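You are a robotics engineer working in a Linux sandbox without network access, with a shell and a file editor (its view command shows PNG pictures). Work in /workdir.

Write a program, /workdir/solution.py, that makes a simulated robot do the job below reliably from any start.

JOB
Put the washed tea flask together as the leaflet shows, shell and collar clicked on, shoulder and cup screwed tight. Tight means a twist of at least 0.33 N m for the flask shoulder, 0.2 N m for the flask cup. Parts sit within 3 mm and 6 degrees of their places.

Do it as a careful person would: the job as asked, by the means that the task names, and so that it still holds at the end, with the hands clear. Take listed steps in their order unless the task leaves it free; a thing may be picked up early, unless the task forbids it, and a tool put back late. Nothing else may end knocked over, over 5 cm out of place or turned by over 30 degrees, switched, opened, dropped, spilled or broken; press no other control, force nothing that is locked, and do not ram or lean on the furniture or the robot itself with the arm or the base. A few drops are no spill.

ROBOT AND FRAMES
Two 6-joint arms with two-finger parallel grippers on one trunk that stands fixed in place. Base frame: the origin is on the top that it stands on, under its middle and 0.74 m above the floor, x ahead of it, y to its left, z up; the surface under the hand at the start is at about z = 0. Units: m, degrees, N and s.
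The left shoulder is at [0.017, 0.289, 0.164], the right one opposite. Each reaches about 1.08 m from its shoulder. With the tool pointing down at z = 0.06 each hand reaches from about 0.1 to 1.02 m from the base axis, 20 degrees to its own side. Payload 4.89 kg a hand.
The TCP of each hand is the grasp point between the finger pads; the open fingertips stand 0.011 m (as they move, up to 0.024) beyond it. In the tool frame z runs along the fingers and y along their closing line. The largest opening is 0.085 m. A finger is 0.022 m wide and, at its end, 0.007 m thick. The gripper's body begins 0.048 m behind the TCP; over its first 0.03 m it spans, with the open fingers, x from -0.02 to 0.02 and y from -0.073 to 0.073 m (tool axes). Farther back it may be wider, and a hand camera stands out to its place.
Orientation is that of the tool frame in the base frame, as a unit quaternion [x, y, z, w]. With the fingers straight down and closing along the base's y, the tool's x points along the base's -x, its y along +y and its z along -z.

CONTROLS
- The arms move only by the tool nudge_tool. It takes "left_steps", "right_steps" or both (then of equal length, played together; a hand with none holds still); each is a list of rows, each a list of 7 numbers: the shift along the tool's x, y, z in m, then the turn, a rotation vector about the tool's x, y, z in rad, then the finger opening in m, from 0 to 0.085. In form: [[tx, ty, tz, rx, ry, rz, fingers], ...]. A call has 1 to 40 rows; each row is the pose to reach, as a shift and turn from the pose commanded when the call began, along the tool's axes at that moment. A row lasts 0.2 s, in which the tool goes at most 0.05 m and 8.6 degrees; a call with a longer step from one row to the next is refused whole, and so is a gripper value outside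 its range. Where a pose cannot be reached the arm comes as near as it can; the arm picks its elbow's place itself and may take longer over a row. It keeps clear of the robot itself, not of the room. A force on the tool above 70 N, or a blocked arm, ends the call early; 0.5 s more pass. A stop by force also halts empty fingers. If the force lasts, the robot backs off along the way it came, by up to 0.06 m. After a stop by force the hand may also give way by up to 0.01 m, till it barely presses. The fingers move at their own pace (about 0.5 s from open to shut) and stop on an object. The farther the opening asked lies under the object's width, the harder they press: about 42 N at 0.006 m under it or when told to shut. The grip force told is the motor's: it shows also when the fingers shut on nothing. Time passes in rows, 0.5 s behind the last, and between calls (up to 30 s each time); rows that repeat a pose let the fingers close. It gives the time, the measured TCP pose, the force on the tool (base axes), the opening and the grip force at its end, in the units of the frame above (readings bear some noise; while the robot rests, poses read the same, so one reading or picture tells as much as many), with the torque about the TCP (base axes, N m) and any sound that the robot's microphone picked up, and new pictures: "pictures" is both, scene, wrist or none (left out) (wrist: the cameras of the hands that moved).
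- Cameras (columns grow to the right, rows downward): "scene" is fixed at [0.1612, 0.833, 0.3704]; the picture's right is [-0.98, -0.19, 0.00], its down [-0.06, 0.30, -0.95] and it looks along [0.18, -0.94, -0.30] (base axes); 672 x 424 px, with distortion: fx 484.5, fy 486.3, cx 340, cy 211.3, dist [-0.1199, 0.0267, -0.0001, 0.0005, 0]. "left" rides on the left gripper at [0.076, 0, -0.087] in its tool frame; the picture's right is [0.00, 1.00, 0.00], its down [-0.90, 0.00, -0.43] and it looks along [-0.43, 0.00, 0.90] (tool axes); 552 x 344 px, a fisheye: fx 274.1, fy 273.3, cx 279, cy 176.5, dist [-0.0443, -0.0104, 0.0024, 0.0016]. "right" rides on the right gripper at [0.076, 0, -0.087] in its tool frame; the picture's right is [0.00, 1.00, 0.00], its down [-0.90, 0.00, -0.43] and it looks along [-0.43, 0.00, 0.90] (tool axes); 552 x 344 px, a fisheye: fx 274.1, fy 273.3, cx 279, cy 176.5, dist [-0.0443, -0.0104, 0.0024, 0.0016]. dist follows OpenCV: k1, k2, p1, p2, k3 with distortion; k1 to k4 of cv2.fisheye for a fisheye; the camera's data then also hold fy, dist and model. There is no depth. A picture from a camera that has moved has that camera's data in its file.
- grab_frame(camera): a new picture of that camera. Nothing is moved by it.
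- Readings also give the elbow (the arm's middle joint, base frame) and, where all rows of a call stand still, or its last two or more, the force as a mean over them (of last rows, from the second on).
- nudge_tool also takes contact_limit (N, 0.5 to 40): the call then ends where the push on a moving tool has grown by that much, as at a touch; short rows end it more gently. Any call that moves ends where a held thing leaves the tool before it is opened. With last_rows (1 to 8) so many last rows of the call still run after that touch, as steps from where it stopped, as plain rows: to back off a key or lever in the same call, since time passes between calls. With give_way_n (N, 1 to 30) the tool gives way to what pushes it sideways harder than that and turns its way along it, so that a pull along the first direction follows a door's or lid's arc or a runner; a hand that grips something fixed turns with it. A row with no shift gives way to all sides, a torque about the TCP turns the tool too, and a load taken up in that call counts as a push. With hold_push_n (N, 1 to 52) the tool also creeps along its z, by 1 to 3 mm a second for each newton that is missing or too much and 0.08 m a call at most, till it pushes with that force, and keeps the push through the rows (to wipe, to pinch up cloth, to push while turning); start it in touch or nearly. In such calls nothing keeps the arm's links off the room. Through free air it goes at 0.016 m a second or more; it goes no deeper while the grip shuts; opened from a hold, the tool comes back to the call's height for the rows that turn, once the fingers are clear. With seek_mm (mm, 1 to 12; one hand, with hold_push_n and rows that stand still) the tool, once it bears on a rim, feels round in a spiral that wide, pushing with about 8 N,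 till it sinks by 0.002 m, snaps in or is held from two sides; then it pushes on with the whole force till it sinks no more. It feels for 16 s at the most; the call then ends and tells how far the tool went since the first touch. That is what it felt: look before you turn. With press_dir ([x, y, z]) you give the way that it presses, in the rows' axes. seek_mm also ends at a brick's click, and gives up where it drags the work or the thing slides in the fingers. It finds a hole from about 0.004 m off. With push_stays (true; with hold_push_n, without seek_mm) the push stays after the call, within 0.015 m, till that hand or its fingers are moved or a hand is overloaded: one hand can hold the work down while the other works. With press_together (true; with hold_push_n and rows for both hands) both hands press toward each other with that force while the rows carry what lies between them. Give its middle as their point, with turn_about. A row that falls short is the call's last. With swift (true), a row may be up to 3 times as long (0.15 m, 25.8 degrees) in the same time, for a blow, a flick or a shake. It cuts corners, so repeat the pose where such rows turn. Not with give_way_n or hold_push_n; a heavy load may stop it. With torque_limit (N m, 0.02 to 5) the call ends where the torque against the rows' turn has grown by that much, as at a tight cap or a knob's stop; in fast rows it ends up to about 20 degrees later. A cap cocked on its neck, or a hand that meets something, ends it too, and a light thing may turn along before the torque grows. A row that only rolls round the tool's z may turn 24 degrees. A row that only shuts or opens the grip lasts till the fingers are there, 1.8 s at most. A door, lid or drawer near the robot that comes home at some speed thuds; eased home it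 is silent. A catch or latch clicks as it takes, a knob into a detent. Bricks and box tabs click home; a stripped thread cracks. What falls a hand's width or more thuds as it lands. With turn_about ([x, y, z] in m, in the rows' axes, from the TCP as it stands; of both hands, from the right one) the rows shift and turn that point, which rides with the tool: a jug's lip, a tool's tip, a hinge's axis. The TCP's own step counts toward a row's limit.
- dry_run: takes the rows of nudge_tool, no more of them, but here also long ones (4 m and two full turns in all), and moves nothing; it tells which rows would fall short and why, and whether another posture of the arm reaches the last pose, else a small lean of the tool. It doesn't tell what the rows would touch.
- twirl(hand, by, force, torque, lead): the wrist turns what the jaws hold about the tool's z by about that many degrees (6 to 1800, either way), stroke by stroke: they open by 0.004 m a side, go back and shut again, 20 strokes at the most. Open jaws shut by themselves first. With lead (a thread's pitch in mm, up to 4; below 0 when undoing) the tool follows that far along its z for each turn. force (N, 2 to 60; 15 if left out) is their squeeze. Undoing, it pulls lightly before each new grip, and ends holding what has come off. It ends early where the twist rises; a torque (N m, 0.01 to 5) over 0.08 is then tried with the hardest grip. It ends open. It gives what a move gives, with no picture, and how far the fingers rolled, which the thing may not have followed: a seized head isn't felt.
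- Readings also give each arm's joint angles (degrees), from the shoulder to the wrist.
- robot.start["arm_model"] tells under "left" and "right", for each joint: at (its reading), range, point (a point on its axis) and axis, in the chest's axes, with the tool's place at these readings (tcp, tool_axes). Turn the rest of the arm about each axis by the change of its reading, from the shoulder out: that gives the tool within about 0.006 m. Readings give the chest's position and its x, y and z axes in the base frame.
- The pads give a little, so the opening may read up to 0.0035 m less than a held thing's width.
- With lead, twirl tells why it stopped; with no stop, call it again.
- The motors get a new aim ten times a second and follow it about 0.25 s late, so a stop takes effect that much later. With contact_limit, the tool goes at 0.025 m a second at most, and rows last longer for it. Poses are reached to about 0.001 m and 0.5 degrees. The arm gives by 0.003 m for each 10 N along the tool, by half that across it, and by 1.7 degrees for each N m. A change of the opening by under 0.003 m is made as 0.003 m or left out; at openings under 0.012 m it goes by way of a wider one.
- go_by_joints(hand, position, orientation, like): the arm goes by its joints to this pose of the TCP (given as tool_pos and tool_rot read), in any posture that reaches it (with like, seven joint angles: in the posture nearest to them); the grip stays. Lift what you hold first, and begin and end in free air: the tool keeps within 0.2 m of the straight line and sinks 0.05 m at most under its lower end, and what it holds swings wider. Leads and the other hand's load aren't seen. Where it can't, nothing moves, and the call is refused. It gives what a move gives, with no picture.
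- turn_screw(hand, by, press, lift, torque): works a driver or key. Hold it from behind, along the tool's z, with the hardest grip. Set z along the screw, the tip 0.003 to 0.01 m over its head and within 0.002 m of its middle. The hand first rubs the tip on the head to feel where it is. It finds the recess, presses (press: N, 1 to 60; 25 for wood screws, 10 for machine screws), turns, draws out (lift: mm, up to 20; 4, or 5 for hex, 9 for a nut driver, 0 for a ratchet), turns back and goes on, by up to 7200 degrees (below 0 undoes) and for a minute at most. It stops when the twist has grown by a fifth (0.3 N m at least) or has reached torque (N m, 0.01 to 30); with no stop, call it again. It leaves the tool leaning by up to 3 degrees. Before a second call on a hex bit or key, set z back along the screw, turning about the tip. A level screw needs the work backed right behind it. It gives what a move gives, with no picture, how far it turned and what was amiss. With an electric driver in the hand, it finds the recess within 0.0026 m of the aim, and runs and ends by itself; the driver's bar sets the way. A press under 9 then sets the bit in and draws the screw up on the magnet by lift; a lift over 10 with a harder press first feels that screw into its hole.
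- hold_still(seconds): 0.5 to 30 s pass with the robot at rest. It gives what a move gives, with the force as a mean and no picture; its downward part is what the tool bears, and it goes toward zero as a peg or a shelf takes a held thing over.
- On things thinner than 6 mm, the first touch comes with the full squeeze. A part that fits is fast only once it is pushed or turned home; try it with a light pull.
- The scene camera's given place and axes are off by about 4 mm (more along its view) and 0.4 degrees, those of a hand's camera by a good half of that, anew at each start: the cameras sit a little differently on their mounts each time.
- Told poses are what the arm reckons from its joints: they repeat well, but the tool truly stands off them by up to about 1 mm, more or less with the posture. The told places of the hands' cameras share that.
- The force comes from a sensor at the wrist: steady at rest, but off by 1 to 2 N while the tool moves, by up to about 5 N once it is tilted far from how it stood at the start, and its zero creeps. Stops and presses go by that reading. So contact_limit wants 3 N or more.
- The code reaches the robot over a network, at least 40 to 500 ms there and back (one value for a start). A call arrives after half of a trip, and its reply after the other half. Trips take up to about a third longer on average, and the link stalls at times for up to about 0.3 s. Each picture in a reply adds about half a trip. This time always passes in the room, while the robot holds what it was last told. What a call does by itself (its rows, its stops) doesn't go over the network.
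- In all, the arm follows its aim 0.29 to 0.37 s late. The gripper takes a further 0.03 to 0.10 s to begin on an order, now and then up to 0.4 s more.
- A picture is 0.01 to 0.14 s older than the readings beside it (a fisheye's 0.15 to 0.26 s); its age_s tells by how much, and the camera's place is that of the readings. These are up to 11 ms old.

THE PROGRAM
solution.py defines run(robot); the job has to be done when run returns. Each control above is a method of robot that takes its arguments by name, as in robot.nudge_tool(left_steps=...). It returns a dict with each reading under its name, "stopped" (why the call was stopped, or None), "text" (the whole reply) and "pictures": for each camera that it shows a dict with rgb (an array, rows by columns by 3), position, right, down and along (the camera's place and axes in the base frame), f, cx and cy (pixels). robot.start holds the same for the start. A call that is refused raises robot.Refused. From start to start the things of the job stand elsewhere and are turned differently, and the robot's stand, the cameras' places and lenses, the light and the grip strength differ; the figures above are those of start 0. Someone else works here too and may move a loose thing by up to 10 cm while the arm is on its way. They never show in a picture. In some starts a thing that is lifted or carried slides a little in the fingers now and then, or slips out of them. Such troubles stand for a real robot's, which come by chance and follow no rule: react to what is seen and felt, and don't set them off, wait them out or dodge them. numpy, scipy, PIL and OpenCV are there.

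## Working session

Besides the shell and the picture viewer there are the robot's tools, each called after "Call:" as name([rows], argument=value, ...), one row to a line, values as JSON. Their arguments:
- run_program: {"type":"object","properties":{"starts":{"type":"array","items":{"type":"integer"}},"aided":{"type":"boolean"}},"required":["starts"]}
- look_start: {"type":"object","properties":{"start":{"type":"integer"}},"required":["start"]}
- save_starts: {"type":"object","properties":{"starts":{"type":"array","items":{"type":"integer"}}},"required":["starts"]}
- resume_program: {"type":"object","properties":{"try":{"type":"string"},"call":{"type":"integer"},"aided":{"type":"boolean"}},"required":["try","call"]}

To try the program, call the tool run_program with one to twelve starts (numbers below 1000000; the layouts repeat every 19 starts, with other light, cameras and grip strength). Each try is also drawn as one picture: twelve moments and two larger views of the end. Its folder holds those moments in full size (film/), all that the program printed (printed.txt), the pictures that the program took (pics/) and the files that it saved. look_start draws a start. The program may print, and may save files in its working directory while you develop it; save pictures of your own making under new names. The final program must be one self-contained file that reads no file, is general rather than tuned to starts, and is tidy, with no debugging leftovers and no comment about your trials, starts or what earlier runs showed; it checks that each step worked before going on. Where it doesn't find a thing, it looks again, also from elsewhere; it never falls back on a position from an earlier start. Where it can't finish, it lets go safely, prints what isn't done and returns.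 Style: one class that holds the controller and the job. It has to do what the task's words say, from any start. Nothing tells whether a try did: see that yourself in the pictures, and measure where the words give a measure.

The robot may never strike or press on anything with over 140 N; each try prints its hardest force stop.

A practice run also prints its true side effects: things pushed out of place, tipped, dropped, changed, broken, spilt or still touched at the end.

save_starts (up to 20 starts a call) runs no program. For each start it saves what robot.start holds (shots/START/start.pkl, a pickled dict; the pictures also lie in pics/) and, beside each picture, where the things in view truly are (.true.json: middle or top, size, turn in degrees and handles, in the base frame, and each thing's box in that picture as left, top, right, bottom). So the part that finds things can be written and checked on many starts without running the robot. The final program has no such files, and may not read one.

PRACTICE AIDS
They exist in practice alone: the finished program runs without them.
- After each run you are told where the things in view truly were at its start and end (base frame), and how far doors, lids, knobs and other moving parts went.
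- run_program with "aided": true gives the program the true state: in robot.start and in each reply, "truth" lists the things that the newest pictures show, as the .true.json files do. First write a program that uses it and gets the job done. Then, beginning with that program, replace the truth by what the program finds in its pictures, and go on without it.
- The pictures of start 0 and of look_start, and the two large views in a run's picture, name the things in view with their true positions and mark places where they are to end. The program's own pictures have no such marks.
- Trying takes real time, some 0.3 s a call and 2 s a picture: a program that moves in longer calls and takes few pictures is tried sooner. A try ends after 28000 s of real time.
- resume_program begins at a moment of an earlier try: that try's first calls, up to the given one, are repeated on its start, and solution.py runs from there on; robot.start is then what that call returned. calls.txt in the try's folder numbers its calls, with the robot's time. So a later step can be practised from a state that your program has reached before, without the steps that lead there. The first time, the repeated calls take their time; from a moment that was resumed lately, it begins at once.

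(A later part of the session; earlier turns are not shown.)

Call:
run_program(starts=[220,227,229,234,235,236,238,240,241,243,245,247], aided=true)

```text
start 220: the program ran to its end; ended at 737 s after 379 calls; force stops 0; side effects: none; picture: runs/088_start220/film.png
truly, at the start (base frame, m): flask foot middle [0.297, -0.034, 0.01], turned -86.0 degrees; liner pad middle [0.261, 0.085, 0.014], turned 38.0 degrees; flask liner middle [0.47, -0.018, 0.093], turned -167.0 degrees; neck seal middle [0.26, 0.27, 0.01], turned 104.0 degrees; tea strainer middle [0.331, 0.278, 0.035], turned -12.0 degrees; flask cork middle [0.436, 0.22, 0.02], turned 138.0 degrees; flask shell middle [0.428, -0.163, 0.072], turned 98.0 degrees; flask shoulder middle [0.239, -0.206, 0.039], turned -86.0 degrees; pouring collar middle [0.232, -0.322, 0.012], turned -86.0 degrees; flask cup middle [0.357, -0.367, 0.039], turned -77.0 degrees; tea flask leaflet middle [0.644, -0.05, 0.133], turned -90.0 degrees; grey draining tray middle [0.33, -0.285, 0.006], turned -86.0 degrees; grey draining tray middle [0.338, 0.207, 0.007], turned -88.0 degrees
truly, at the end (base frame, m): flask foot middle [0.297, -0.033, 0.01], turned -86.0 degrees; flask liner middle [0.298, -0.033, 0.112], turned 42.0 degrees; neck seal middle [0.26, 0.27, 0.01], turned 104.0 degrees; tea strainer middle [0.331, 0.278, 0.035], turned -12.0 degrees; flask cork middle [0.436, 0.22, 0.02], turned 138.0 degrees; flask shell middle [0.276, -0.034, 0.078], turned -177.0 degrees; flask shoulder middle [0.239, -0.206, 0.039], turned -86.0 degrees; pouring collar middle [0.232, -0.322, 0.012], turned -86.0 degrees; flask cup middle [0.357, -0.367, 0.039], turned -77.0 degrees; grey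 draining tray middle [0.33, -0.285, 0.006], turned -86.0 degrees; grey draining tray middle [0.338, 0.207, 0.007], turned -88.0 degrees
[226.2] SLID shell 6.4
[282.7] DROPPED liner [0.531, -0.161, 0.037] tilt 90 home [ 0.47  -0.018  0.   ] call 162
[284.2] TRUTH liner [0.531, -0.161, 0.037] tilt 90
[354.7] lying [ 0.529 -0.163  0.039  4.712  0.011] vote 0.48
[354.7] stand up right 110 [ 0.529 -0.181  0.043] [ 0.    0.2  -0.98] to [ 0.43  -0.185  0.004] [-0.52  0.83 -0.21]
[397.1] stand up right 175 [ 0.529 -0.246  0.043] [ 0.    0.2  -0.98] to [ 0.43  -0.185  0.004] [-0.52  0.83 -0.21]
[414.1] TROUBLE the liner slipped out of the fingers
Trying again because the liner slipped out of the fingers.
[415.3] TRUTH liner [0.53, -0.162, 0.036] tilt 90
[487.4] lying [ 0.529 -0.164  0.039  4.712  0.024] vote 0.45
[487.4] stand up right 110 [ 0.529 -0.182  0.044] [ 0.    0.18 -0.98] to [ 0.43  -0.185  0.004] [-0.52  0.83 -0.21]
[532.2] stand up right 175 [ 0.529 -0.247  0.045] [ 0.    0.18 -0.98] to [ 0.43  -0.185  0.004] [-0.52  0.83 -0.21]
[553.1] lifted [0.53, -0.163, 0.346] tilt 87 F -1.47 T [-0.35, 0.04, -0.01] gf 35.5
[568.5] MOVED liner [0.53, -0.163, 0.346] -> [0.426, -0.177, 0.097] tilt 2 (let_go_liner)
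[568.5] before release [0.426, -0.177, 0.097] tilt 2 believed [ 0.429 -0.183  0.007] w 0.0308
Stopped because SUCCESS. Not fitted: liner, seal, shoulder, collar, strainer, cork, cup.

start 227: the program ran to its end; ended at 1184 s after 547 calls; force stops 0; side effects: none; picture: runs/088_start227/film.png
truly, at the start (base frame, m): flask foot middle [0.344, -0.08, 0.01], turned -84.0 degrees; liner pad middle [0.309, 0.064, 0.014], turned -87.0 degrees; flask liner middle [0.484, -0.081, 0.093], turned 29.0 degrees; neck seal middle [0.29, 0.285, 0.01], turned -88.0 degrees; tea strainer middle [0.435, 0.316, 0.035], turned -141.0 degrees; flask cork middle [0.346, 0.223, 0.02], turned 154.0 degrees; flask shell middle [0.424, -0.272, 0.072], turned 84.0 degrees; flask shoulder middle [0.261, -0.279, 0.039], turned -82.0 degrees; pouring collar middle [0.261, -0.395, 0.012], turned -82.0 degrees; flask cup middle [0.378, -0.452, 0.039], turned -42.0 degrees; tea flask leaflet middle [0.691, -0.088, 0.133], turned -92.0 degrees; grey draining tray middle [0.393, 0.169, 0.007], turned -87.0 degrees; grey draining tray middle [0.356, -0.352, 0.006], turned -82.0 degrees
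truly, at the end (base frame, m): flask foot middle [0.345, -0.079, 0.01], turned -84.0 degrees; flask liner middle [0.584, 0.008, 0.044], turned 143.0 degrees; neck seal middle [0.29, 0.285, 0.01], turned -88.0 degrees; tea strainer middle [0.435, 0.316, 0.035], turned -141.0 degrees; flask cork middle [0.346, 0.223, 0.02], turned 154.0 degrees; flask shell middle [0.324, -0.08, 0.078], turned -180.0 degrees; flask shoulder middle [0.261, -0.279, 0.039], turned -82.0 degrees; pouring collar middle [0.261, -0.395, 0.012], turned -82.0 degrees; flask cup middle [0.378, -0.452, 0.039], turned -42.0 degrees; grey draining tray middle [0.356, -0.352, 0.006], turned -82.0 degrees; grey draining tray middle [0.393, 0.169, 0.007], turned -87.0 degrees; purple towel middle [0.345, 0.588, 0.015], its own corners [[0.396, 0.549, 0.001], [0.368, 0.641, 0.001], [0.264, 0.679, 0.002], [0.306, 0.432, 0.012]], 44% lying open
[133.8] TROUBLE the pad slipped out of the fingers
Trying again because the pad slipped out of the fingers.
[134.9] TRUTH pad [0.38, -0.005, 0.017] tilt 17
[263.8] TROUBLE the fingers met something above the pad
Trying again because the fingers met something above the pad.
[265.0] TRUTH pad [0.38, -0.005, 0.018] tilt 13
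[392.5] TROUBLE the fingers met something above the pad
Trying again because the fingers met something above the pad.
[393.6] TRUTH pad [0.38, -0.005, 0.018] tilt 15
[668.8] DROPPED liner [0.583, 0.008, 0.044] tilt 83 home [ 0.484 -0.081  0.   ] call 370
[670.2] TRUTH liner [0.583, 0.008, 0.044] tilt 83
[739.3] lying [0.584 0.008 0.041 1.432 0.005] vote 0.45
[739.3] stand up right 110 [0.587 0.026 0.045] [-0.03 -0.2  -0.98] to [ 0.422 -0.293  0.004] [-0.32  0.92 -0.21]
[796.0] stand up right 175 [0.596 0.089 0.046] [ 0.01  0.09 -1.  ] to [ 0.422 -0.293  0.004] [-0.33  0.94  0.09]
[842.4] TROUBLE the liner lies on its side where it cannot be taken
Trying again because the liner lies on its side where it cannot be taken.
[843.5] TRUTH liner [0.584, 0.008, 0.044] tilt 83
[909.2] lying [ 0.583  0.008  0.044  1.435 -0.01 ] vote 0.44
[909.2] stand up right 110 [0.586 0.026 0.048] [-0.03 -0.22 -0.98] to [ 0.422 -0.293  0.004] [-0.32  0.92 -0.21]
[968.2] stand up right 175 [0.594 0.089 0.047] [ 0.01  0.08 -1.  ] to [ 0.422 -0.293  0.004] [-0.33  0.94  0.09]
[1014.5] TROUBLE the liner lies on its side where it cannot be taken
Trying again because the liner lies on its side where it cannot be taken.
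[1015.6] TRUTH liner [0.584, 0.008, 0.044] tilt 83
[1080.7] lying [0.584 0.008 0.041 1.445 0.006] vote 0.45
[1080.7] stand up right 110 [0.586 0.026 0.045] [-0.03 -0.2  -0.98] to [ 0.422 -0.293  0.004] [-0.32  0.92 -0.21]
[1137.8] stand up right 175 [0.594 0.089 0.046] [ 0.01  0.09 -1.  ] to [ 0.422 -0.293  0.004] [-0.33  0.94  0.09]
[1183.9] TROUBLE the liner lies on its side where it cannot be taken
Stopped because the liner lies on its side where it cannot be taken. Not fitted: liner, seal, shoulder, collar, strainer, cork, cup.

start 229: the program ran to its end; ended at 585 s after 329 calls; force stops 0; side effects: none; picture: runs/088_start229/film.png
truly, at the start (base frame, m): flask foot middle [0.288, -0.08, 0.01], turned 175.0 degrees; liner pad middle [0.25, 0.067, 0.014], turned -88.0 degrees; flask liner middle [0.365, 0.051, 0.097], turned 125.0 degrees; neck seal middle [0.418, 0.287, 0.01], turned 88.0 degrees; tea strainer middle [0.311, 0.169, 0.035], turned 60.0 degrees; flask cork middle [0.311, 0.23, 0.02], turned 79.0 degrees; flask shell middle [0.398, -0.286, 0.072], turned -33.0 degrees; flask shoulder middle [0.236, -0.264, 0.039], turned -87.0 degrees; pouring collar middle [0.227, -0.38, 0.012], turned -87.0 degrees; flask cup middle [0.334, -0.434, 0.039], turned -67.0 degrees; tea flask leaflet middle [0.63, -0.151, 0.133], turned -90.0 degrees; grey draining tray middle [0.325, -0.345, 0.006], turned -87.0 degrees; grey draining tray middle [0.337, 0.17, 0.007], turned -88.0 degrees
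truly, at the end (base frame, m): flask foot middle [0.289, -0.081, 0.01], turned 175.0 degrees; liner pad middle [0.289, -0.081, 0.02], turned -88.0 degrees; flask liner middle [0.289, -0.08, 0.112], turned -47.0 degrees; neck seal middle [0.418, 0.287, 0.01], turned 88.0 degrees; tea strainer middle [0.311, 0.169, 0.035], turned 60.0 degrees; flask cork middle [0.311, 0.23, 0.02], turned 79.0 degrees; flask shell middle [0.268, -0.082, 0.078], turned -179.0 degrees; flask shoulder middle [0.236, -0.264, 0.039], turned -87.0 degrees; pouring collar middle [0.227, -0.38, 0.012], turned -87.0 degrees; flask cup middle [0.334, -0.434, 0.039], turned -67.0 degrees; grey draining tray middle [0.325, -0.345, 0.006], turned -87.0 degrees; grey draining tray middle [0.337, 0.17, 0.007], turned -88.0 degrees; tea flask leaflet middle [0.643, -0.156, 0.133], turned -93.0 degrees; purple towel middle [0.295, 0.588, 0.015], its own corners [[0.346, 0.549, 0.001], [0.318, 0.641, 0.001], [0.214, 0.679, 0.002], [0.256, 0.432, 0.012]], 44% lying open
[221.9] SLID shell 11.6
[303.4] DROPPED liner [0.496, 0.031, 0.047] tilt 85 home [0.365 0.05  0.004] call 182
[304.8] TRUTH liner [0.496, 0.031, 0.047] tilt 85
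[372.8] lying [0.496 0.03  0.045 5.617 0.109] vote 0.48
[372.8] stand up left 110 [0.51  0.019 0.051] [-0.08  0.06 -0.99] to [0.365 0.05  0.004] [-0.75 -0.62 -0.21]
[411.7] lifted [0.496, 0.031, 0.355] tilt 85 F -1.91 T [0.08, 0.03, 0.0] gf 40.7
[424.1] MOVED liner [0.496, 0.031, 0.355] -> [0.366, 0.051, 0.097] tilt 1 (let_go_liner)
[424.1] before release [0.366, 0.051, 0.097] tilt 1 believed [0.365 0.05  0.006] w 0.0734
Stopped because SUCCESS. Not fitted: liner, seal, shoulder, collar, strainer, cork, cup.

start 234: the program ran to its end; ended at 589 s after 329 calls; force stops 0; side effects: none; picture: runs/088_start234/film.png
truly, at the start (base frame, m): flask foot middle [0.336, 0.054, 0.01], turned -90.0 degrees; liner pad middle [0.325, 0.189, 0.014], turned -40.0 degrees; flask liner middle [0.472, 0.059, 0.093], turned -87.0 degrees; neck seal middle [0.474, 0.44, 0.01], turned 173.0 degrees; tea strainer middle [0.294, 0.448, 0.035], turned -26.0 degrees; flask cork middle [0.367, 0.309, 0.02], turned -42.0 degrees; flask shell middle [0.462, -0.107, 0.072], turned -136.0 degrees; flask shoulder middle [0.315, -0.09, 0.039], turned -90.0 degrees; pouring collar middle [0.3, -0.205, 0.012], turned -90.0 degrees; flask cup middle [0.431, -0.298, 0.039], turned 121.0 degrees; grey draining tray middle [0.4, -0.175, 0.006], turned -90.0 degrees; tea flask leaflet middle [0.685, 0.07, 0.133], turned -90.0 degrees; grey draining tray middle [0.394, 0.311, 0.007], turned -89.0 degrees
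truly, at the end (base frame, m): flask foot middle [0.336, 0.054, 0.01], turned -90.0 degrees; liner pad middle [0.336, 0.055, 0.02], turned -45.0 degrees; flask liner middle [0.336, 0.055, 0.112], turned 9.0 degrees; neck seal middle [0.474, 0.44, 0.01], turned 173.0 degrees; tea strainer middle [0.294, 0.448, 0.035], turned -26.0 degrees; flask cork middle [0.367, 0.309, 0.02], turned -42.0 degrees; flask shell middle [0.315, 0.054, 0.078], turned -179.0 degrees; flask shoulder middle [0.315, -0.09, 0.039], turned -90.0 degrees; pouring collar middle [0.3, -0.205, 0.012], turned -90.0 degrees; flask cup middle [0.431, -0.298, 0.039], turned 121.0 degrees; grey draining tray middle [0.394, 0.311, 0.007], turned -89.0 degrees; grey draining tray middle [0.4, -0.175, 0.006], turned -90.0 degrees
[297.0] DROPPED liner [0.446, 0.21, 0.05] tilt 87 home [0.472 0.057 0.   ] call 180
[298.5] TRUTH liner [0.446, 0.21, 0.05] tilt 87
[366.6] lying [0.447 0.21  0.047 1.651 0.051] vote 0.41
[366.6] stand up left 110 [0.445 0.228 0.052] [ 0.01 -0.16 -0.99] to [0.325 0.19  0.004] [-0.89 -0.4  -0.21]
[406.6] lifted [0.446, 0.21, 0.358] tilt 87 F -2.45 T [0.05, -0.05, -0.02] gf 39.6
[424.2] MOVED liner [0.446, 0.21, 0.358] -> [0.328, 0.19, 0.097] tilt 0 (let_go_liner)
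[424.2] before release [0.328, 0.19, 0.097] tilt 0 believed [0.326 0.19  0.004] w 0.0725
Stopped because SUCCESS. Not fitted: liner, seal, shoulder, collar, strainer, cork, cup.

start 235: the program ran to its end; ended at 653 s after 377 calls; force stops 0; side effects: none; picture: runs/088_start235/film.png
truly, at the start (base frame, m): flask foot middle [0.354, -0.024, 0.01], turned -92.0 degrees; liner pad middle [0.27, 0.11, 0.014], turned -79.0 degrees; flask liner middle [0.503, -0.041, 0.093], turned 113.0 degrees; neck seal middle [0.366, 0.346, 0.01], turned -83.0 degrees; tea strainer middle [0.445, 0.338, 0.035], turned 26.0 degrees; flask cork middle [0.323, 0.232, 0.02], turned -42.0 degrees; flask shell middle [0.434, -0.25, 0.072], turned -99.0 degrees; flask shoulder middle [0.305, -0.199, 0.039], turned -99.0 degrees; pouring collar middle [0.273, -0.31, 0.012], turned -99.0 degrees; flask cup middle [0.441, -0.408, 0.039], turned 70.0 degrees; tea flask leaflet middle [0.69, -0.037, 0.133], turned -90.0 degrees; grey draining tray middle [0.4, 0.215, 0.007], turned -90.0 degrees; grey draining tray middle [0.377, -0.296, 0.006], turned -99.0 degrees
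truly, at the end (base frame, m): flask foot middle [0.354, -0.024, 0.01], turned -92.0 degrees; flask liner middle [0.353, -0.025, 0.112], turned -27.0 degrees; neck seal middle [0.366, 0.346, 0.01], turned -83.0 degrees; tea strainer middle [0.445, 0.338, 0.035], turned 26.0 degrees; flask cork middle [0.323, 0.232, 0.02], turned -42.0 degrees; flask shell middle [0.332, -0.023, 0.078], turned 177.0 degrees; flask shoulder middle [0.305, -0.199, 0.039], turned -99.0 degrees; pouring collar middle [0.273, -0.31, 0.012], turned -99.0 degrees; flask cup middle [0.441, -0.408, 0.039], turned 70.0 degrees; grey draining tray middle [0.377, -0.296, 0.006], turned -99.0 degrees; grey draining tray middle [0.4, 0.215, 0.007], turned -90.0 degrees; purple towel middle [0.345, 0.638, 0.015], its own corners [[0.396, 0.599, 0.001], [0.368, 0.691, 0.001], [0.264, 0.729, 0.002], [0.306, 0.482, 0.012]], 44% lying open
[119.8] MOVED pad [0.27, 0.11, 0.014] -> [0.29, 0.157, 0.014] tilt 0 (pick_pad)
[119.8] TROUBLE the pad is no longer where it was
Trying again because the pad is no longer where it was.
[121.0] TRUTH pad [0.29, 0.157, 0.014] tilt 0
[376.8] DROPPED liner [0.495, 0.116, 0.041] tilt 91 home [ 0.503 -0.041  0.   ] call 228
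[378.1] TRUTH liner [0.495, 0.116, 0.041] tilt 91
[443.4] lying [0.495 0.116 0.041 0.705 0.034] vote 0.43
[443.4] stand up right 110 [0.509 0.128 0.045] [-0.13 -0.11 -0.98] to [ 0.438 -0.229  0.004] [-0.44  0.87 -0.21]
[483.1] lifted [0.497, 0.116, 0.356] tilt 91 F -2.16 T [-0.08, -0.07, 0.0] gf 33.6
[495.1] MOVED liner [0.497, 0.116, 0.356] -> [0.438, -0.23, 0.098] tilt 3 (let_go_liner)
[495.1] before release [0.438, -0.23, 0.098] tilt 3 believed [ 0.437 -0.23   0.004] w 0.0728
[509.8] MOVED liner [0.438, -0.23, 0.098] -> [0.44, -0.234, 0.097] tilt 0 (survey_strainer)
Stopped because SUCCESS. Not fitted: liner, seal, shoulder, collar, strainer, cork, cup.

start 236: the program ran to its end; ended at 890 s after 419 calls; force stops 0; side effects: none; picture: runs/088_start236/film.png
truly, at the start (base frame, m): flask foot middle [0.34, -0.083, 0.01], turned -88.0 degrees; liner pad middle [0.314, 0.036, 0.014], turned 26.0 degrees; flask liner middle [0.415, 0.13, 0.097], turned 125.0 degrees; neck seal middle [0.314, 0.139, 0.01], turned 81.0 degrees; tea strainer middle [0.472, 0.234, 0.035], turned 158.0 degrees; flask cork middle [0.412, 0.257, 0.02], turned -106.0 degrees; flask shell middle [0.432, -0.276, 0.072], turned -87.0 degrees; flask shoulder middle [0.295, -0.253, 0.039], turned -87.0 degrees; pouring collar middle [0.287, -0.368, 0.012], turned -87.0 degrees; flask cup middle [0.397, -0.402, 0.039], turned -48.0 degrees; grey draining tray middle [0.385, -0.332, 0.006], turned -87.0 degrees; tea flask leaflet middle [0.693, -0.076, 0.133], turned -91.0 degrees; grey draining tray middle [0.4, 0.165, 0.007], turned -90.0 degrees
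truly, at the end (base frame, m): flask foot middle [0.401, -0.07, 0.01], turned -87.0 degrees; liner pad middle [0.401, -0.069, 0.02], turned 68.0 degrees; flask liner middle [0.401, -0.07, 0.112], turned -133.0 degrees; neck seal middle [0.314, 0.139, 0.01], turned 81.0 degrees; tea strainer middle [0.472, 0.234, 0.035], turned 158.0 degrees; flask cork middle [0.412, 0.257, 0.02], turned -106.0 degrees; flask shell middle [0.38, -0.071, 0.078], turned -178.0 degrees; flask shoulder middle [0.295, -0.253, 0.039], turned -87.0 degrees; pouring collar middle [0.287, -0.368, 0.012], turned -87.0 degrees; flask cup middle [0.397, -0.402, 0.039], turned -48.0 degrees; grey draining tray middle [0.385, -0.332, 0.006], turned -87.0 degrees; grey draining tray middle [0.4, 0.165, 0.007], turned -90.0 degrees; purple towel middle [0.345, 0.588, 0.015], its own corners [[0.396, 0.549, 0.001], [0.367, 0.641, 0.001], [0.263, 0.679, 0.002], [0.306, 0.433, 0.012]], 44% lying open
[153.2] TROUBLE the pad slipped out of the fingers
Trying again because the pad slipped out of the fingers.
[154.5] TRUTH pad [0.316, 0.044, 0.014] tilt 0
[296.4] MOVED foot [0.34, -0.083, 0.01] -> [0.401, -0.069, 0.01] tilt 0 (pick_pad)
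[553.0] DROPPED liner [0.35, 0.234, 0.041] tilt 90 home [0.415 0.13  0.004] call 268
[555.2] TRUTH liner [0.35, 0.234, 0.041] tilt 90
[633.9] lying [0.349 0.234 0.04  2.118 0.038] vote 0.46
[633.9] stand up left 110 [0.34  0.249 0.045] [ 0.09 -0.15 -0.99] to [0.415 0.13  0.004] [-0.62 -0.76 -0.21]
[678.5] lifted [0.349, 0.233, 0.356] tilt 90 F -1.93 T [0.13, 0.01, 0.04] gf 32.7
[697.5] MOVED liner [0.349, 0.233, 0.356] -> [0.416, 0.131, 0.118] tilt 3 (let_go_liner)
[697.5] before release [0.416, 0.131, 0.118] tilt 3 believed [0.416 0.132 0.026] w 0.0736
[715.0] MOVED liner [0.416, 0.131, 0.118] -> [0.418, 0.135, 0.097] tilt 0 (survey_strainer)
Stopped because SUCCESS. Not fitted: liner, seal, shoulder, collar, strainer, cork, cup.

start 238: the program ran to its end; ended at 546 s after 313 calls; force stops 0; side effects: none; picture: runs/088_start238/film.png
truly, at the start (base frame, m): flask foot middle [0.318, 0.003, 0.01], turned -79.0 degrees; liner pad middle [0.224, 0.175, 0.014], turned 175.0 degrees; flask liner middle [0.415, 0.144, 0.097], turned -125.0 degrees; neck seal middle [0.329, 0.246, 0.01], turned -52.0 degrees; tea strainer middle [0.369, 0.399, 0.035], turned -132.0 degrees; flask cork middle [0.253, 0.391, 0.02], turned 98.0 degrees; flask shell middle [0.385, -0.183, 0.072], turned 156.0 degrees; flask shoulder middle [0.221, -0.159, 0.039], turned -91.0 degrees; pouring collar middle [0.203, -0.274, 0.012], turned -91.0 degrees; flask cup middle [0.296, -0.354, 0.039], turned -179.0 degrees; tea flask leaflet middle [0.641, 0.003, 0.133], turned -88.0 degrees; grey draining tray middle [0.35, 0.265, 0.007], turned -90.0 degrees; grey draining tray middle [0.304, -0.246, 0.006], turned -91.0 degrees
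truly, at the end (base frame, m): flask foot middle [0.319, 0.003, 0.01], turned -79.0 degrees; flask liner middle [0.318, 0.003, 0.112], turned 105.0 degrees; neck seal middle [0.329, 0.246, 0.01], turned -52.0 degrees; tea strainer middle [0.369, 0.399, 0.035], turned -132.0 degrees; flask cork middle [0.253, 0.391, 0.02], turned 98.0 degrees; flask shell middle [0.297, 0.003, 0.078], turned -179.0 degrees; flask shoulder middle [0.221, -0.159, 0.039], turned -91.0 degrees; pouring collar middle [0.203, -0.274, 0.012], turned -91.0 degrees; flask cup middle [0.296, -0.354, 0.039], turned -179.0 degrees; grey draining tray middle [0.35, 0.265, 0.007], turned -90.0 degrees; grey draining tray middle [0.304, -0.246, 0.006], turned -91.0 degrees
[212.7] SLID shell 3.6
[266.6] DROPPED liner [0.509, 0.083, 0.044] tilt 101 home [0.415 0.144 0.004] call 162
[267.9] TRUTH liner [0.509, 0.083, 0.044] tilt 101
[334.1] lying [ 0.509  0.083  0.045  4.6   -0.206] vote 0.47
[334.1] stand up left 110 [0.506 0.064 0.045] [ 0.05  0.4  -0.91] to [0.415 0.144 0.004] [-0.6  -0.77 -0.21]
[375.2] lifted [0.508, 0.085, 0.359] tilt 101 F -1.98 T [-0.03, 0.02, -0.01] gf 40.9
[387.8] MOVED liner [0.508, 0.085, 0.359] -> [0.415, 0.143, 0.097] tilt 1 (let_go_liner)
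[387.8] before release [0.415, 0.143, 0.097] tilt 1 believed [0.415 0.144 0.007] w 0.0728
[528.4] SLID liner 3.6
Stopped because SUCCESS. Not fitted: liner, seal, shoulder, collar, strainer, cork, cup.

start 240: the program ran to its end; ended at 610 s after 309 calls; force stops 0; side effects: none; picture: runs/088_start240/film.png
truly, at the start (base frame, m): flask foot middle [0.36, -0.072, 0.01], turned -95.0 degrees; liner pad middle [0.289, 0.057, 0.014], turned -135.0 degrees; flask liner middle [0.504, -0.072, 0.093], turned -170.0 degrees; neck seal middle [0.342, 0.15, 0.01], turned -90.0 degrees; tea strainer middle [0.357, 0.24, 0.035], turned 35.0 degrees; flask cork middle [0.288, 0.24, 0.02], turned 149.0 degrees; flask shell middle [0.424, -0.287, 0.072], turned -98.0 degrees; flask shoulder middle [0.294, -0.239, 0.039], turned -98.0 degrees; pouring collar middle [0.264, -0.351, 0.012], turned -98.0 degrees; flask cup middle [0.38, -0.45, 0.039], turned 63.0 degrees; grey draining tray middle [0.4, 0.165, 0.007], turned -90.0 degrees; tea flask leaflet middle [0.685, -0.08, 0.133], turned -90.0 degrees; grey draining tray middle [0.367, -0.334, 0.006], turned -98.0 degrees
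truly, at the end (base frame, m): flask foot middle [0.359, -0.073, 0.01], turned -97.0 degrees; flask liner middle [0.36, -0.072, 0.112], turned -1.0 degrees; neck seal middle [0.342, 0.15, 0.01], turned -90.0 degrees; tea strainer middle [0.357, 0.24, 0.035], turned 35.0 degrees; flask cork middle [0.288, 0.24, 0.02], turned 149.0 degrees; flask shell middle [0.338, -0.071, 0.078], turned 176.0 degrees; flask shoulder middle [0.294, -0.239, 0.039], turned -98.0 degrees; pouring collar middle [0.264, -0.351, 0.012], turned -98.0 degrees; flask cup middle [0.38, -0.45, 0.039], turned 63.0 degrees; grey draining tray middle [0.367, -0.334, 0.006], turned -98.0 degrees; grey draining tray middle [0.4, 0.165, 0.007], turned -90.0 degrees; purple towel middle [0.345, 0.588, 0.015], its own corners [[0.396, 0.549, 0.001], [0.368, 0.641, 0.001], [0.264, 0.679, 0.002], [0.306, 0.432, 0.012]], 44% lying open
[294.2] DROPPED liner [0.45, -0.165, 0.045] tilt 83 home [ 0.504 -0.072  0.   ] call 160
[296.0] TRUTH liner [0.45, -0.165, 0.045] tilt 83
[370.5] lying [ 0.449 -0.165  0.045  3.977  0.107] vote 0.53
[370.5] stand up right 110 [ 0.437 -0.178  0.051] [ 0.07  0.08 -0.99] to [ 0.427 -0.266  0.004] [-0.38  0.9  -0.21]
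[414.5] lifted [0.451, -0.165, 0.353] tilt 83 F -2.33 T [-0.24, 0.02, -0.04] gf 40.8
[431.9] MOVED liner [0.451, -0.165, 0.353] -> [0.426, -0.265, 0.097] tilt 1 (let_go_liner)
[431.9] before release [0.426, -0.265, 0.097] tilt 1 believed [ 0.427 -0.266  0.005] w 0.0736
Stopped because SUCCESS. Not fitted: liner, seal, shoulder, collar, strainer, cork, cup.

start 241: the program ran to its end; ended at 739 s after 411 calls; force stops 0; side effects: none; picture: runs/088_start241/film.png
truly, at the start (base frame, m): flask foot middle [0.295, 0.02, 0.01], turned -90.0 degrees; liner pad middle [0.26, 0.165, 0.014], turned -90.0 degrees; flask liner middle [0.35, 0.146, 0.097], turned -109.0 degrees; neck seal middle [0.378, 0.342, 0.01], turned 112.0 degrees; tea strainer middle [0.296, 0.33, 0.035], turned 25.0 degrees; flask cork middle [0.341, 0.27, 0.02], turned 1.0 degrees; flask shell middle [0.4, -0.171, 0.072], turned -90.0 degrees; flask shoulder middle [0.265, -0.14, 0.039], turned -90.0 degrees; pouring collar middle [0.25, -0.255, 0.012], turned -90.0 degrees; flask cup middle [0.325, -0.347, 0.039], turned -112.0 degrees; tea flask leaflet middle [0.647, 0.019, 0.133], turned -89.0 degrees; grey draining tray middle [0.35, 0.265, 0.007], turned -90.0 degrees; grey draining tray middle [0.35, -0.225, 0.006], turned -90.0 degrees
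truly, at the end (base frame, m): flask foot middle [0.295, 0.02, 0.01], turned -90.0 degrees; liner pad middle [0.295, 0.02, 0.02], turned -98.0 degrees; flask liner middle [0.295, 0.019, 0.112], turned 16.0 degrees; neck seal middle [0.378, 0.342, 0.01], turned 112.0 degrees; tea strainer middle [0.296, 0.33, 0.035], turned 25.0 degrees; flask cork middle [0.341, 0.27, 0.02], turned 1.0 degrees; flask shell middle [0.303, 0.001, 0.078], turned -67.0 degrees; flask shoulder middle [0.265, -0.14, 0.039], turned -90.0 degrees; pouring collar middle [0.25, -0.255, 0.012], turned -90.0 degrees; flask cup middle [0.325, -0.347, 0.039], turned -112.0 degrees; grey draining tray middle [0.35, 0.265, 0.007], turned -90.0 degrees; grey draining tray middle [0.35, -0.225, 0.006], turned -90.0 degrees
[204.6] MOVED shell [0.4, -0.171, 0.072] -> [0.377, -0.234, 0.072] tilt 0 (pick_shell)
[204.6] TROUBLE the shell is no longer where it was
Trying again because the shell is no longer where it was.
[205.9] TRUTH shell [0.377, -0.234, 0.072] tilt 0
[449.8] DROPPED liner [0.23, 0.146, 0.042] tilt 89 home [0.368 0.141 0.004] call 263
[451.3] TRUTH liner [0.23, 0.146, 0.042] tilt 89
[519.4] lying [0.23  0.146 0.041 3.721 0.028] vote 0.53
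[519.4] stand up left 110 [0.214 0.136 0.046] [ 0.15  0.1  -0.98] to [0.368 0.141 0.004] [-0.66 -0.72 -0.21]
[563.8] lifted [0.232, 0.147, 0.356] tilt 89 F -2.75 T [-0.1, 0.06, -0.04] gf 43.9
[575.4] MOVED liner [0.232, 0.147, 0.356] -> [0.368, 0.141, 0.097] tilt 0 (let_go_liner)
[575.4] before release [0.368, 0.141, 0.097] tilt 0 believed [0.368 0.14  0.005] w 0.0735
Stopped because SUCCESS. Not fitted: liner, seal, shoulder, collar, strainer, cork, cup.

start 243: the program ran to its end; ended at 612 s after 319 calls; force stops 0; side effects: none; picture: runs/088_start243/film.png
truly, at the start (base frame, m): flask foot middle [0.304, -0.085, 0.01], turned 8.0 degrees; liner pad middle [0.31, 0.065, 0.014], turned -90.0 degrees; flask liner middle [0.409, 0.038, 0.097], turned -4.0 degrees; neck seal middle [0.394, 0.285, 0.01], turned 27.0 degrees; tea strainer middle [0.46, 0.256, 0.035], turned -23.0 degrees; flask cork middle [0.503, 0.182, 0.02], turned -58.0 degrees; flask shell middle [0.409, -0.311, 0.072], turned -91.0 degrees; flask shoulder middle [0.275, -0.278, 0.039], turned -91.0 degrees; pouring collar middle [0.258, -0.393, 0.012], turned -91.0 degrees; flask cup middle [0.374, -0.436, 0.039], turned 50.0 degrees; grey draining tray middle [0.359, -0.365, 0.006], turned -91.0 degrees; grey draining tray middle [0.4, 0.165, 0.007], turned -90.0 degrees; tea flask leaflet middle [0.686, -0.101, 0.133], turned -90.0 degrees
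truly, at the end (base frame, m): flask foot middle [0.304, -0.084, 0.01], turned 8.0 degrees; flask liner middle [0.305, -0.084, 0.112], turned 93.0 degrees; neck seal middle [0.394, 0.285, 0.01], turned 27.0 degrees; tea strainer middle [0.46, 0.256, 0.035], turned -23.0 degrees; flask cork middle [0.503, 0.182, 0.02], turned -58.0 degrees; flask shell middle [0.283, -0.083, 0.078], turned 177.0 degrees; flask shoulder middle [0.275, -0.278, 0.039], turned -91.0 degrees; pouring collar middle [0.258, -0.393, 0.012], turned -91.0 degrees; flask cup middle [0.374, -0.436, 0.039], turned 50.0 degrees; grey draining tray middle [0.359, -0.365, 0.006], turned -91.0 degrees; grey draining tray middle [0.4, 0.165, 0.007], turned -90.0 degrees; purple towel middle [0.345, 0.588, 0.015], its own corners [[0.396, 0.549, 0.001], [0.367, 0.641, 0.001], [0.263, 0.679, 0.002], [0.306, 0.433, 0.012]], 44% lying open
[296.7] DROPPED liner [0.528, 0.029, 0.045] tilt 86 home [0.409 0.038 0.004] call 163
[298.3] TRUTH liner [0.528, 0.029, 0.045] tilt 86
[370.7] lying [0.528 0.029 0.044 6.141 0.101] vote 0.46
[370.7] stand up right 110 [0.546 0.027 0.05 ] [-0.11  0.02 -0.99] to [ 0.409 -0.29   0.004] [-0.34  0.92 -0.21]
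[410.9] lifted [0.527, 0.031, 0.355] tilt 86 F -2.29 T [-0.03, 0.02, 0.01] gf 39.3
[423.8] MOVED liner [0.527, 0.031, 0.355] -> [0.409, -0.29, 0.097] tilt 2 (let_go_liner)
[423.8] before release [0.409, -0.29, 0.097] tilt 2 believed [ 0.409 -0.29   0.005] w 0.0724
Stopped because SUCCESS. Not fitted: liner, seal, shoulder, collar, strainer, cork, cup.

start 245: the program ran to its end; ended at 604 s after 345 calls; force stops 0; side effects: none; picture: runs/088_start245/film.png
truly, at the start (base frame, m): flask foot middle [0.389, -0.094, 0.01], turned -93.0 degrees; liner pad middle [0.343, 0.072, 0.014], turned 89.0 degrees; flask liner middle [0.505, 0.044, 0.097], turned -58.0 degrees; neck seal middle [0.375, 0.296, 0.01], turned 174.0 degrees; tea strainer middle [0.44, 0.261, 0.035], turned -111.0 degrees; flask cork middle [0.489, 0.173, 0.02], turned 178.0 degrees; flask shell middle [0.458, -0.257, 0.072], turned -136.0 degrees; flask shoulder middle [0.298, -0.246, 0.039], turned -92.0 degrees; pouring collar middle [0.278, -0.36, 0.012], turned -92.0 degrees; flask cup middle [0.425, -0.416, 0.039], turned 44.0 degrees; tea flask leaflet middle [0.685, -0.139, 0.133], turned -90.0 degrees; grey draining tray middle [0.38, -0.334, 0.006], turned -92.0 degrees; grey draining tray middle [0.4, 0.165, 0.007], turned -90.0 degrees
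truly, at the end (base frame, m): flask foot middle [0.389, -0.094, 0.01], turned -93.0 degrees; flask liner middle [0.389, -0.093, 0.112], turned -117.0 degrees; neck seal middle [0.375, 0.296, 0.01], turned 174.0 degrees; tea strainer middle [0.44, 0.261, 0.035], turned -111.0 degrees; flask cork middle [0.489, 0.173, 0.02], turned 178.0 degrees; flask shell middle [0.368, -0.094, 0.078], turned -179.0 degrees; flask shoulder middle [0.298, -0.246, 0.039], turned -92.0 degrees; pouring collar middle [0.278, -0.36, 0.012], turned -92.0 degrees; flask cup middle [0.425, -0.416, 0.039], turned 44.0 degrees; grey draining tray middle [0.38, -0.334, 0.006], turned -92.0 degrees; grey draining tray middle [0.4, 0.165, 0.007], turned -90.0 degrees; purple towel middle [0.345, 0.588, 0.015], its own corners [[0.396, 0.549, 0.001], [0.367, 0.641, 0.001], [0.263, 0.679, 0.002], [0.306, 0.433, 0.012]], 44% lying open
[317.1] DROPPED liner [0.348, 0.051, 0.041] tilt 90 home [0.489 0.035 0.004] call 197
[318.4] TRUTH liner [0.348, 0.051, 0.041] tilt 90
[385.1] lying [0.347 0.052 0.043 3.024 0.016] vote 0.46
[385.1] stand up right 110 [0.329 0.054 0.048] [ 0.19 -0.02 -0.98] to [ 0.475 -0.241 -0.   ] [-0.39  0.9  -0.21]
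[430.8] lifted [0.348, 0.053, 0.352] tilt 87 F -2.05 T [-0.1, 0.05, -0.02] gf 35.5
[442.8] MOVED liner [0.348, 0.053, 0.352] -> [0.471, -0.237, 0.098] tilt 4 (let_go_liner)
[442.8] before release [0.471, -0.237, 0.098] tilt 4 believed [ 0.473 -0.24   0.007] w 0.0724
[458.1] MOVED liner [0.471, -0.237, 0.098] -> [0.469, -0.23, 0.097] tilt 0 (survey_strainer)
Stopped because SUCCESS. Not fitted: liner, seal, shoulder, collar, strainer, cork, cup.

start 247: the program ran to its end; ended at 663 s after 328 calls; force stops 0; side effects: none; picture: runs/088_start247/film.png
truly, at the start (base frame, m): flask foot middle [0.287, -0.057, 0.01], turned -97.0 degrees; liner pad middle [0.26, 0.115, 0.014], turned -90.0 degrees; flask liner middle [0.457, -0.023, 0.093], turned 5.0 degrees; neck seal middle [0.341, 0.32, 0.01], turned 156.0 degrees; tea strainer middle [0.337, 0.239, 0.035], turned -88.0 degrees; flask cork middle [0.387, 0.253, 0.02], turned -75.0 degrees; flask shell middle [0.397, -0.238, 0.072], turned -81.0 degrees; flask shoulder middle [0.209, -0.228, 0.039], turned -87.0 degrees; pouring collar middle [0.201, -0.344, 0.012], turned -87.0 degrees; flask cup middle [0.329, -0.405, 0.039], turned -13.0 degrees; tea flask leaflet middle [0.64, -0.016, 0.133], turned -92.0 degrees; grey draining tray middle [0.35, 0.215, 0.007], turned -90.0 degrees; grey draining tray middle [0.299, -0.308, 0.006], turned -87.0 degrees
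truly, at the end (base frame, m): flask foot middle [0.287, -0.057, 0.01], turned -97.0 degrees; flask liner middle [0.287, -0.057, 0.112], turned -156.0 degrees; neck seal middle [0.341, 0.32, 0.01], turned 156.0 degrees; tea strainer middle [0.337, 0.239, 0.035], turned -88.0 degrees; flask cork middle [0.387, 0.253, 0.02], turned -75.0 degrees; flask shell middle [0.266, -0.057, 0.078], turned 180.0 degrees; flask shoulder middle [0.209, -0.228, 0.039], turned -87.0 degrees; pouring collar middle [0.201, -0.344, 0.012], turned -87.0 degrees; flask cup middle [0.328, -0.405, 0.039], turned -13.0 degrees; grey draining tray middle [0.299, -0.308, 0.006], turned -87.0 degrees; grey draining tray middle [0.35, 0.215, 0.007], turned -90.0 degrees
[337.6] DROPPED liner [0.49, -0.19, 0.037] tilt 90 home [ 0.457 -0.022  0.   ] call 179
[339.6] TRUTH liner [0.49, -0.19, 0.037] tilt 90
[418.2] lying [ 4.890e-01 -1.910e-01  3.800e-02  4.712e+00 -3.000e-03] vote 0.39
[418.2] stand up right 110 [ 0.489 -0.209  0.042] [ 0.    0.21 -0.98] to [ 0.393 -0.217  0.004] [-0.51  0.84 -0.21]
[461.8] lifted [0.488, -0.191, 0.354] tilt 90 F -1.45 T [0.02, -0.03, 0.0] gf 42.0
[478.7] MOVED liner [0.488, -0.191, 0.354] -> [0.392, -0.216, 0.097] tilt 0 (let_go_liner)
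[478.7] before release [0.392, -0.216, 0.097] tilt 0 believed [ 0.394 -0.218  0.004] w 0.0735
Stopped because SUCCESS. Not fitted: liner, seal, shoulder, collar, strainer, cork, cup.
```

```bash
cd /workdir && ls && cat fin.sh && wc -l src/main.py src/final_v6.py solution.py
```

```text
__pycache__
dev
fin.sh
mk.sh
pics
runs
shots
solution.py
src
start0
view
#!/bin/sh
# build the final solution: main without the log lines
cd /workdir; grep -v '^ *self\.note(' src/main.py > solution.py; python -m py_compile solution.py; grep -c note solution.py; wc -l solution.py
  1152 src/main.py
  1011 src/final_v6.py
  1290 solution.py
  3453 total
```

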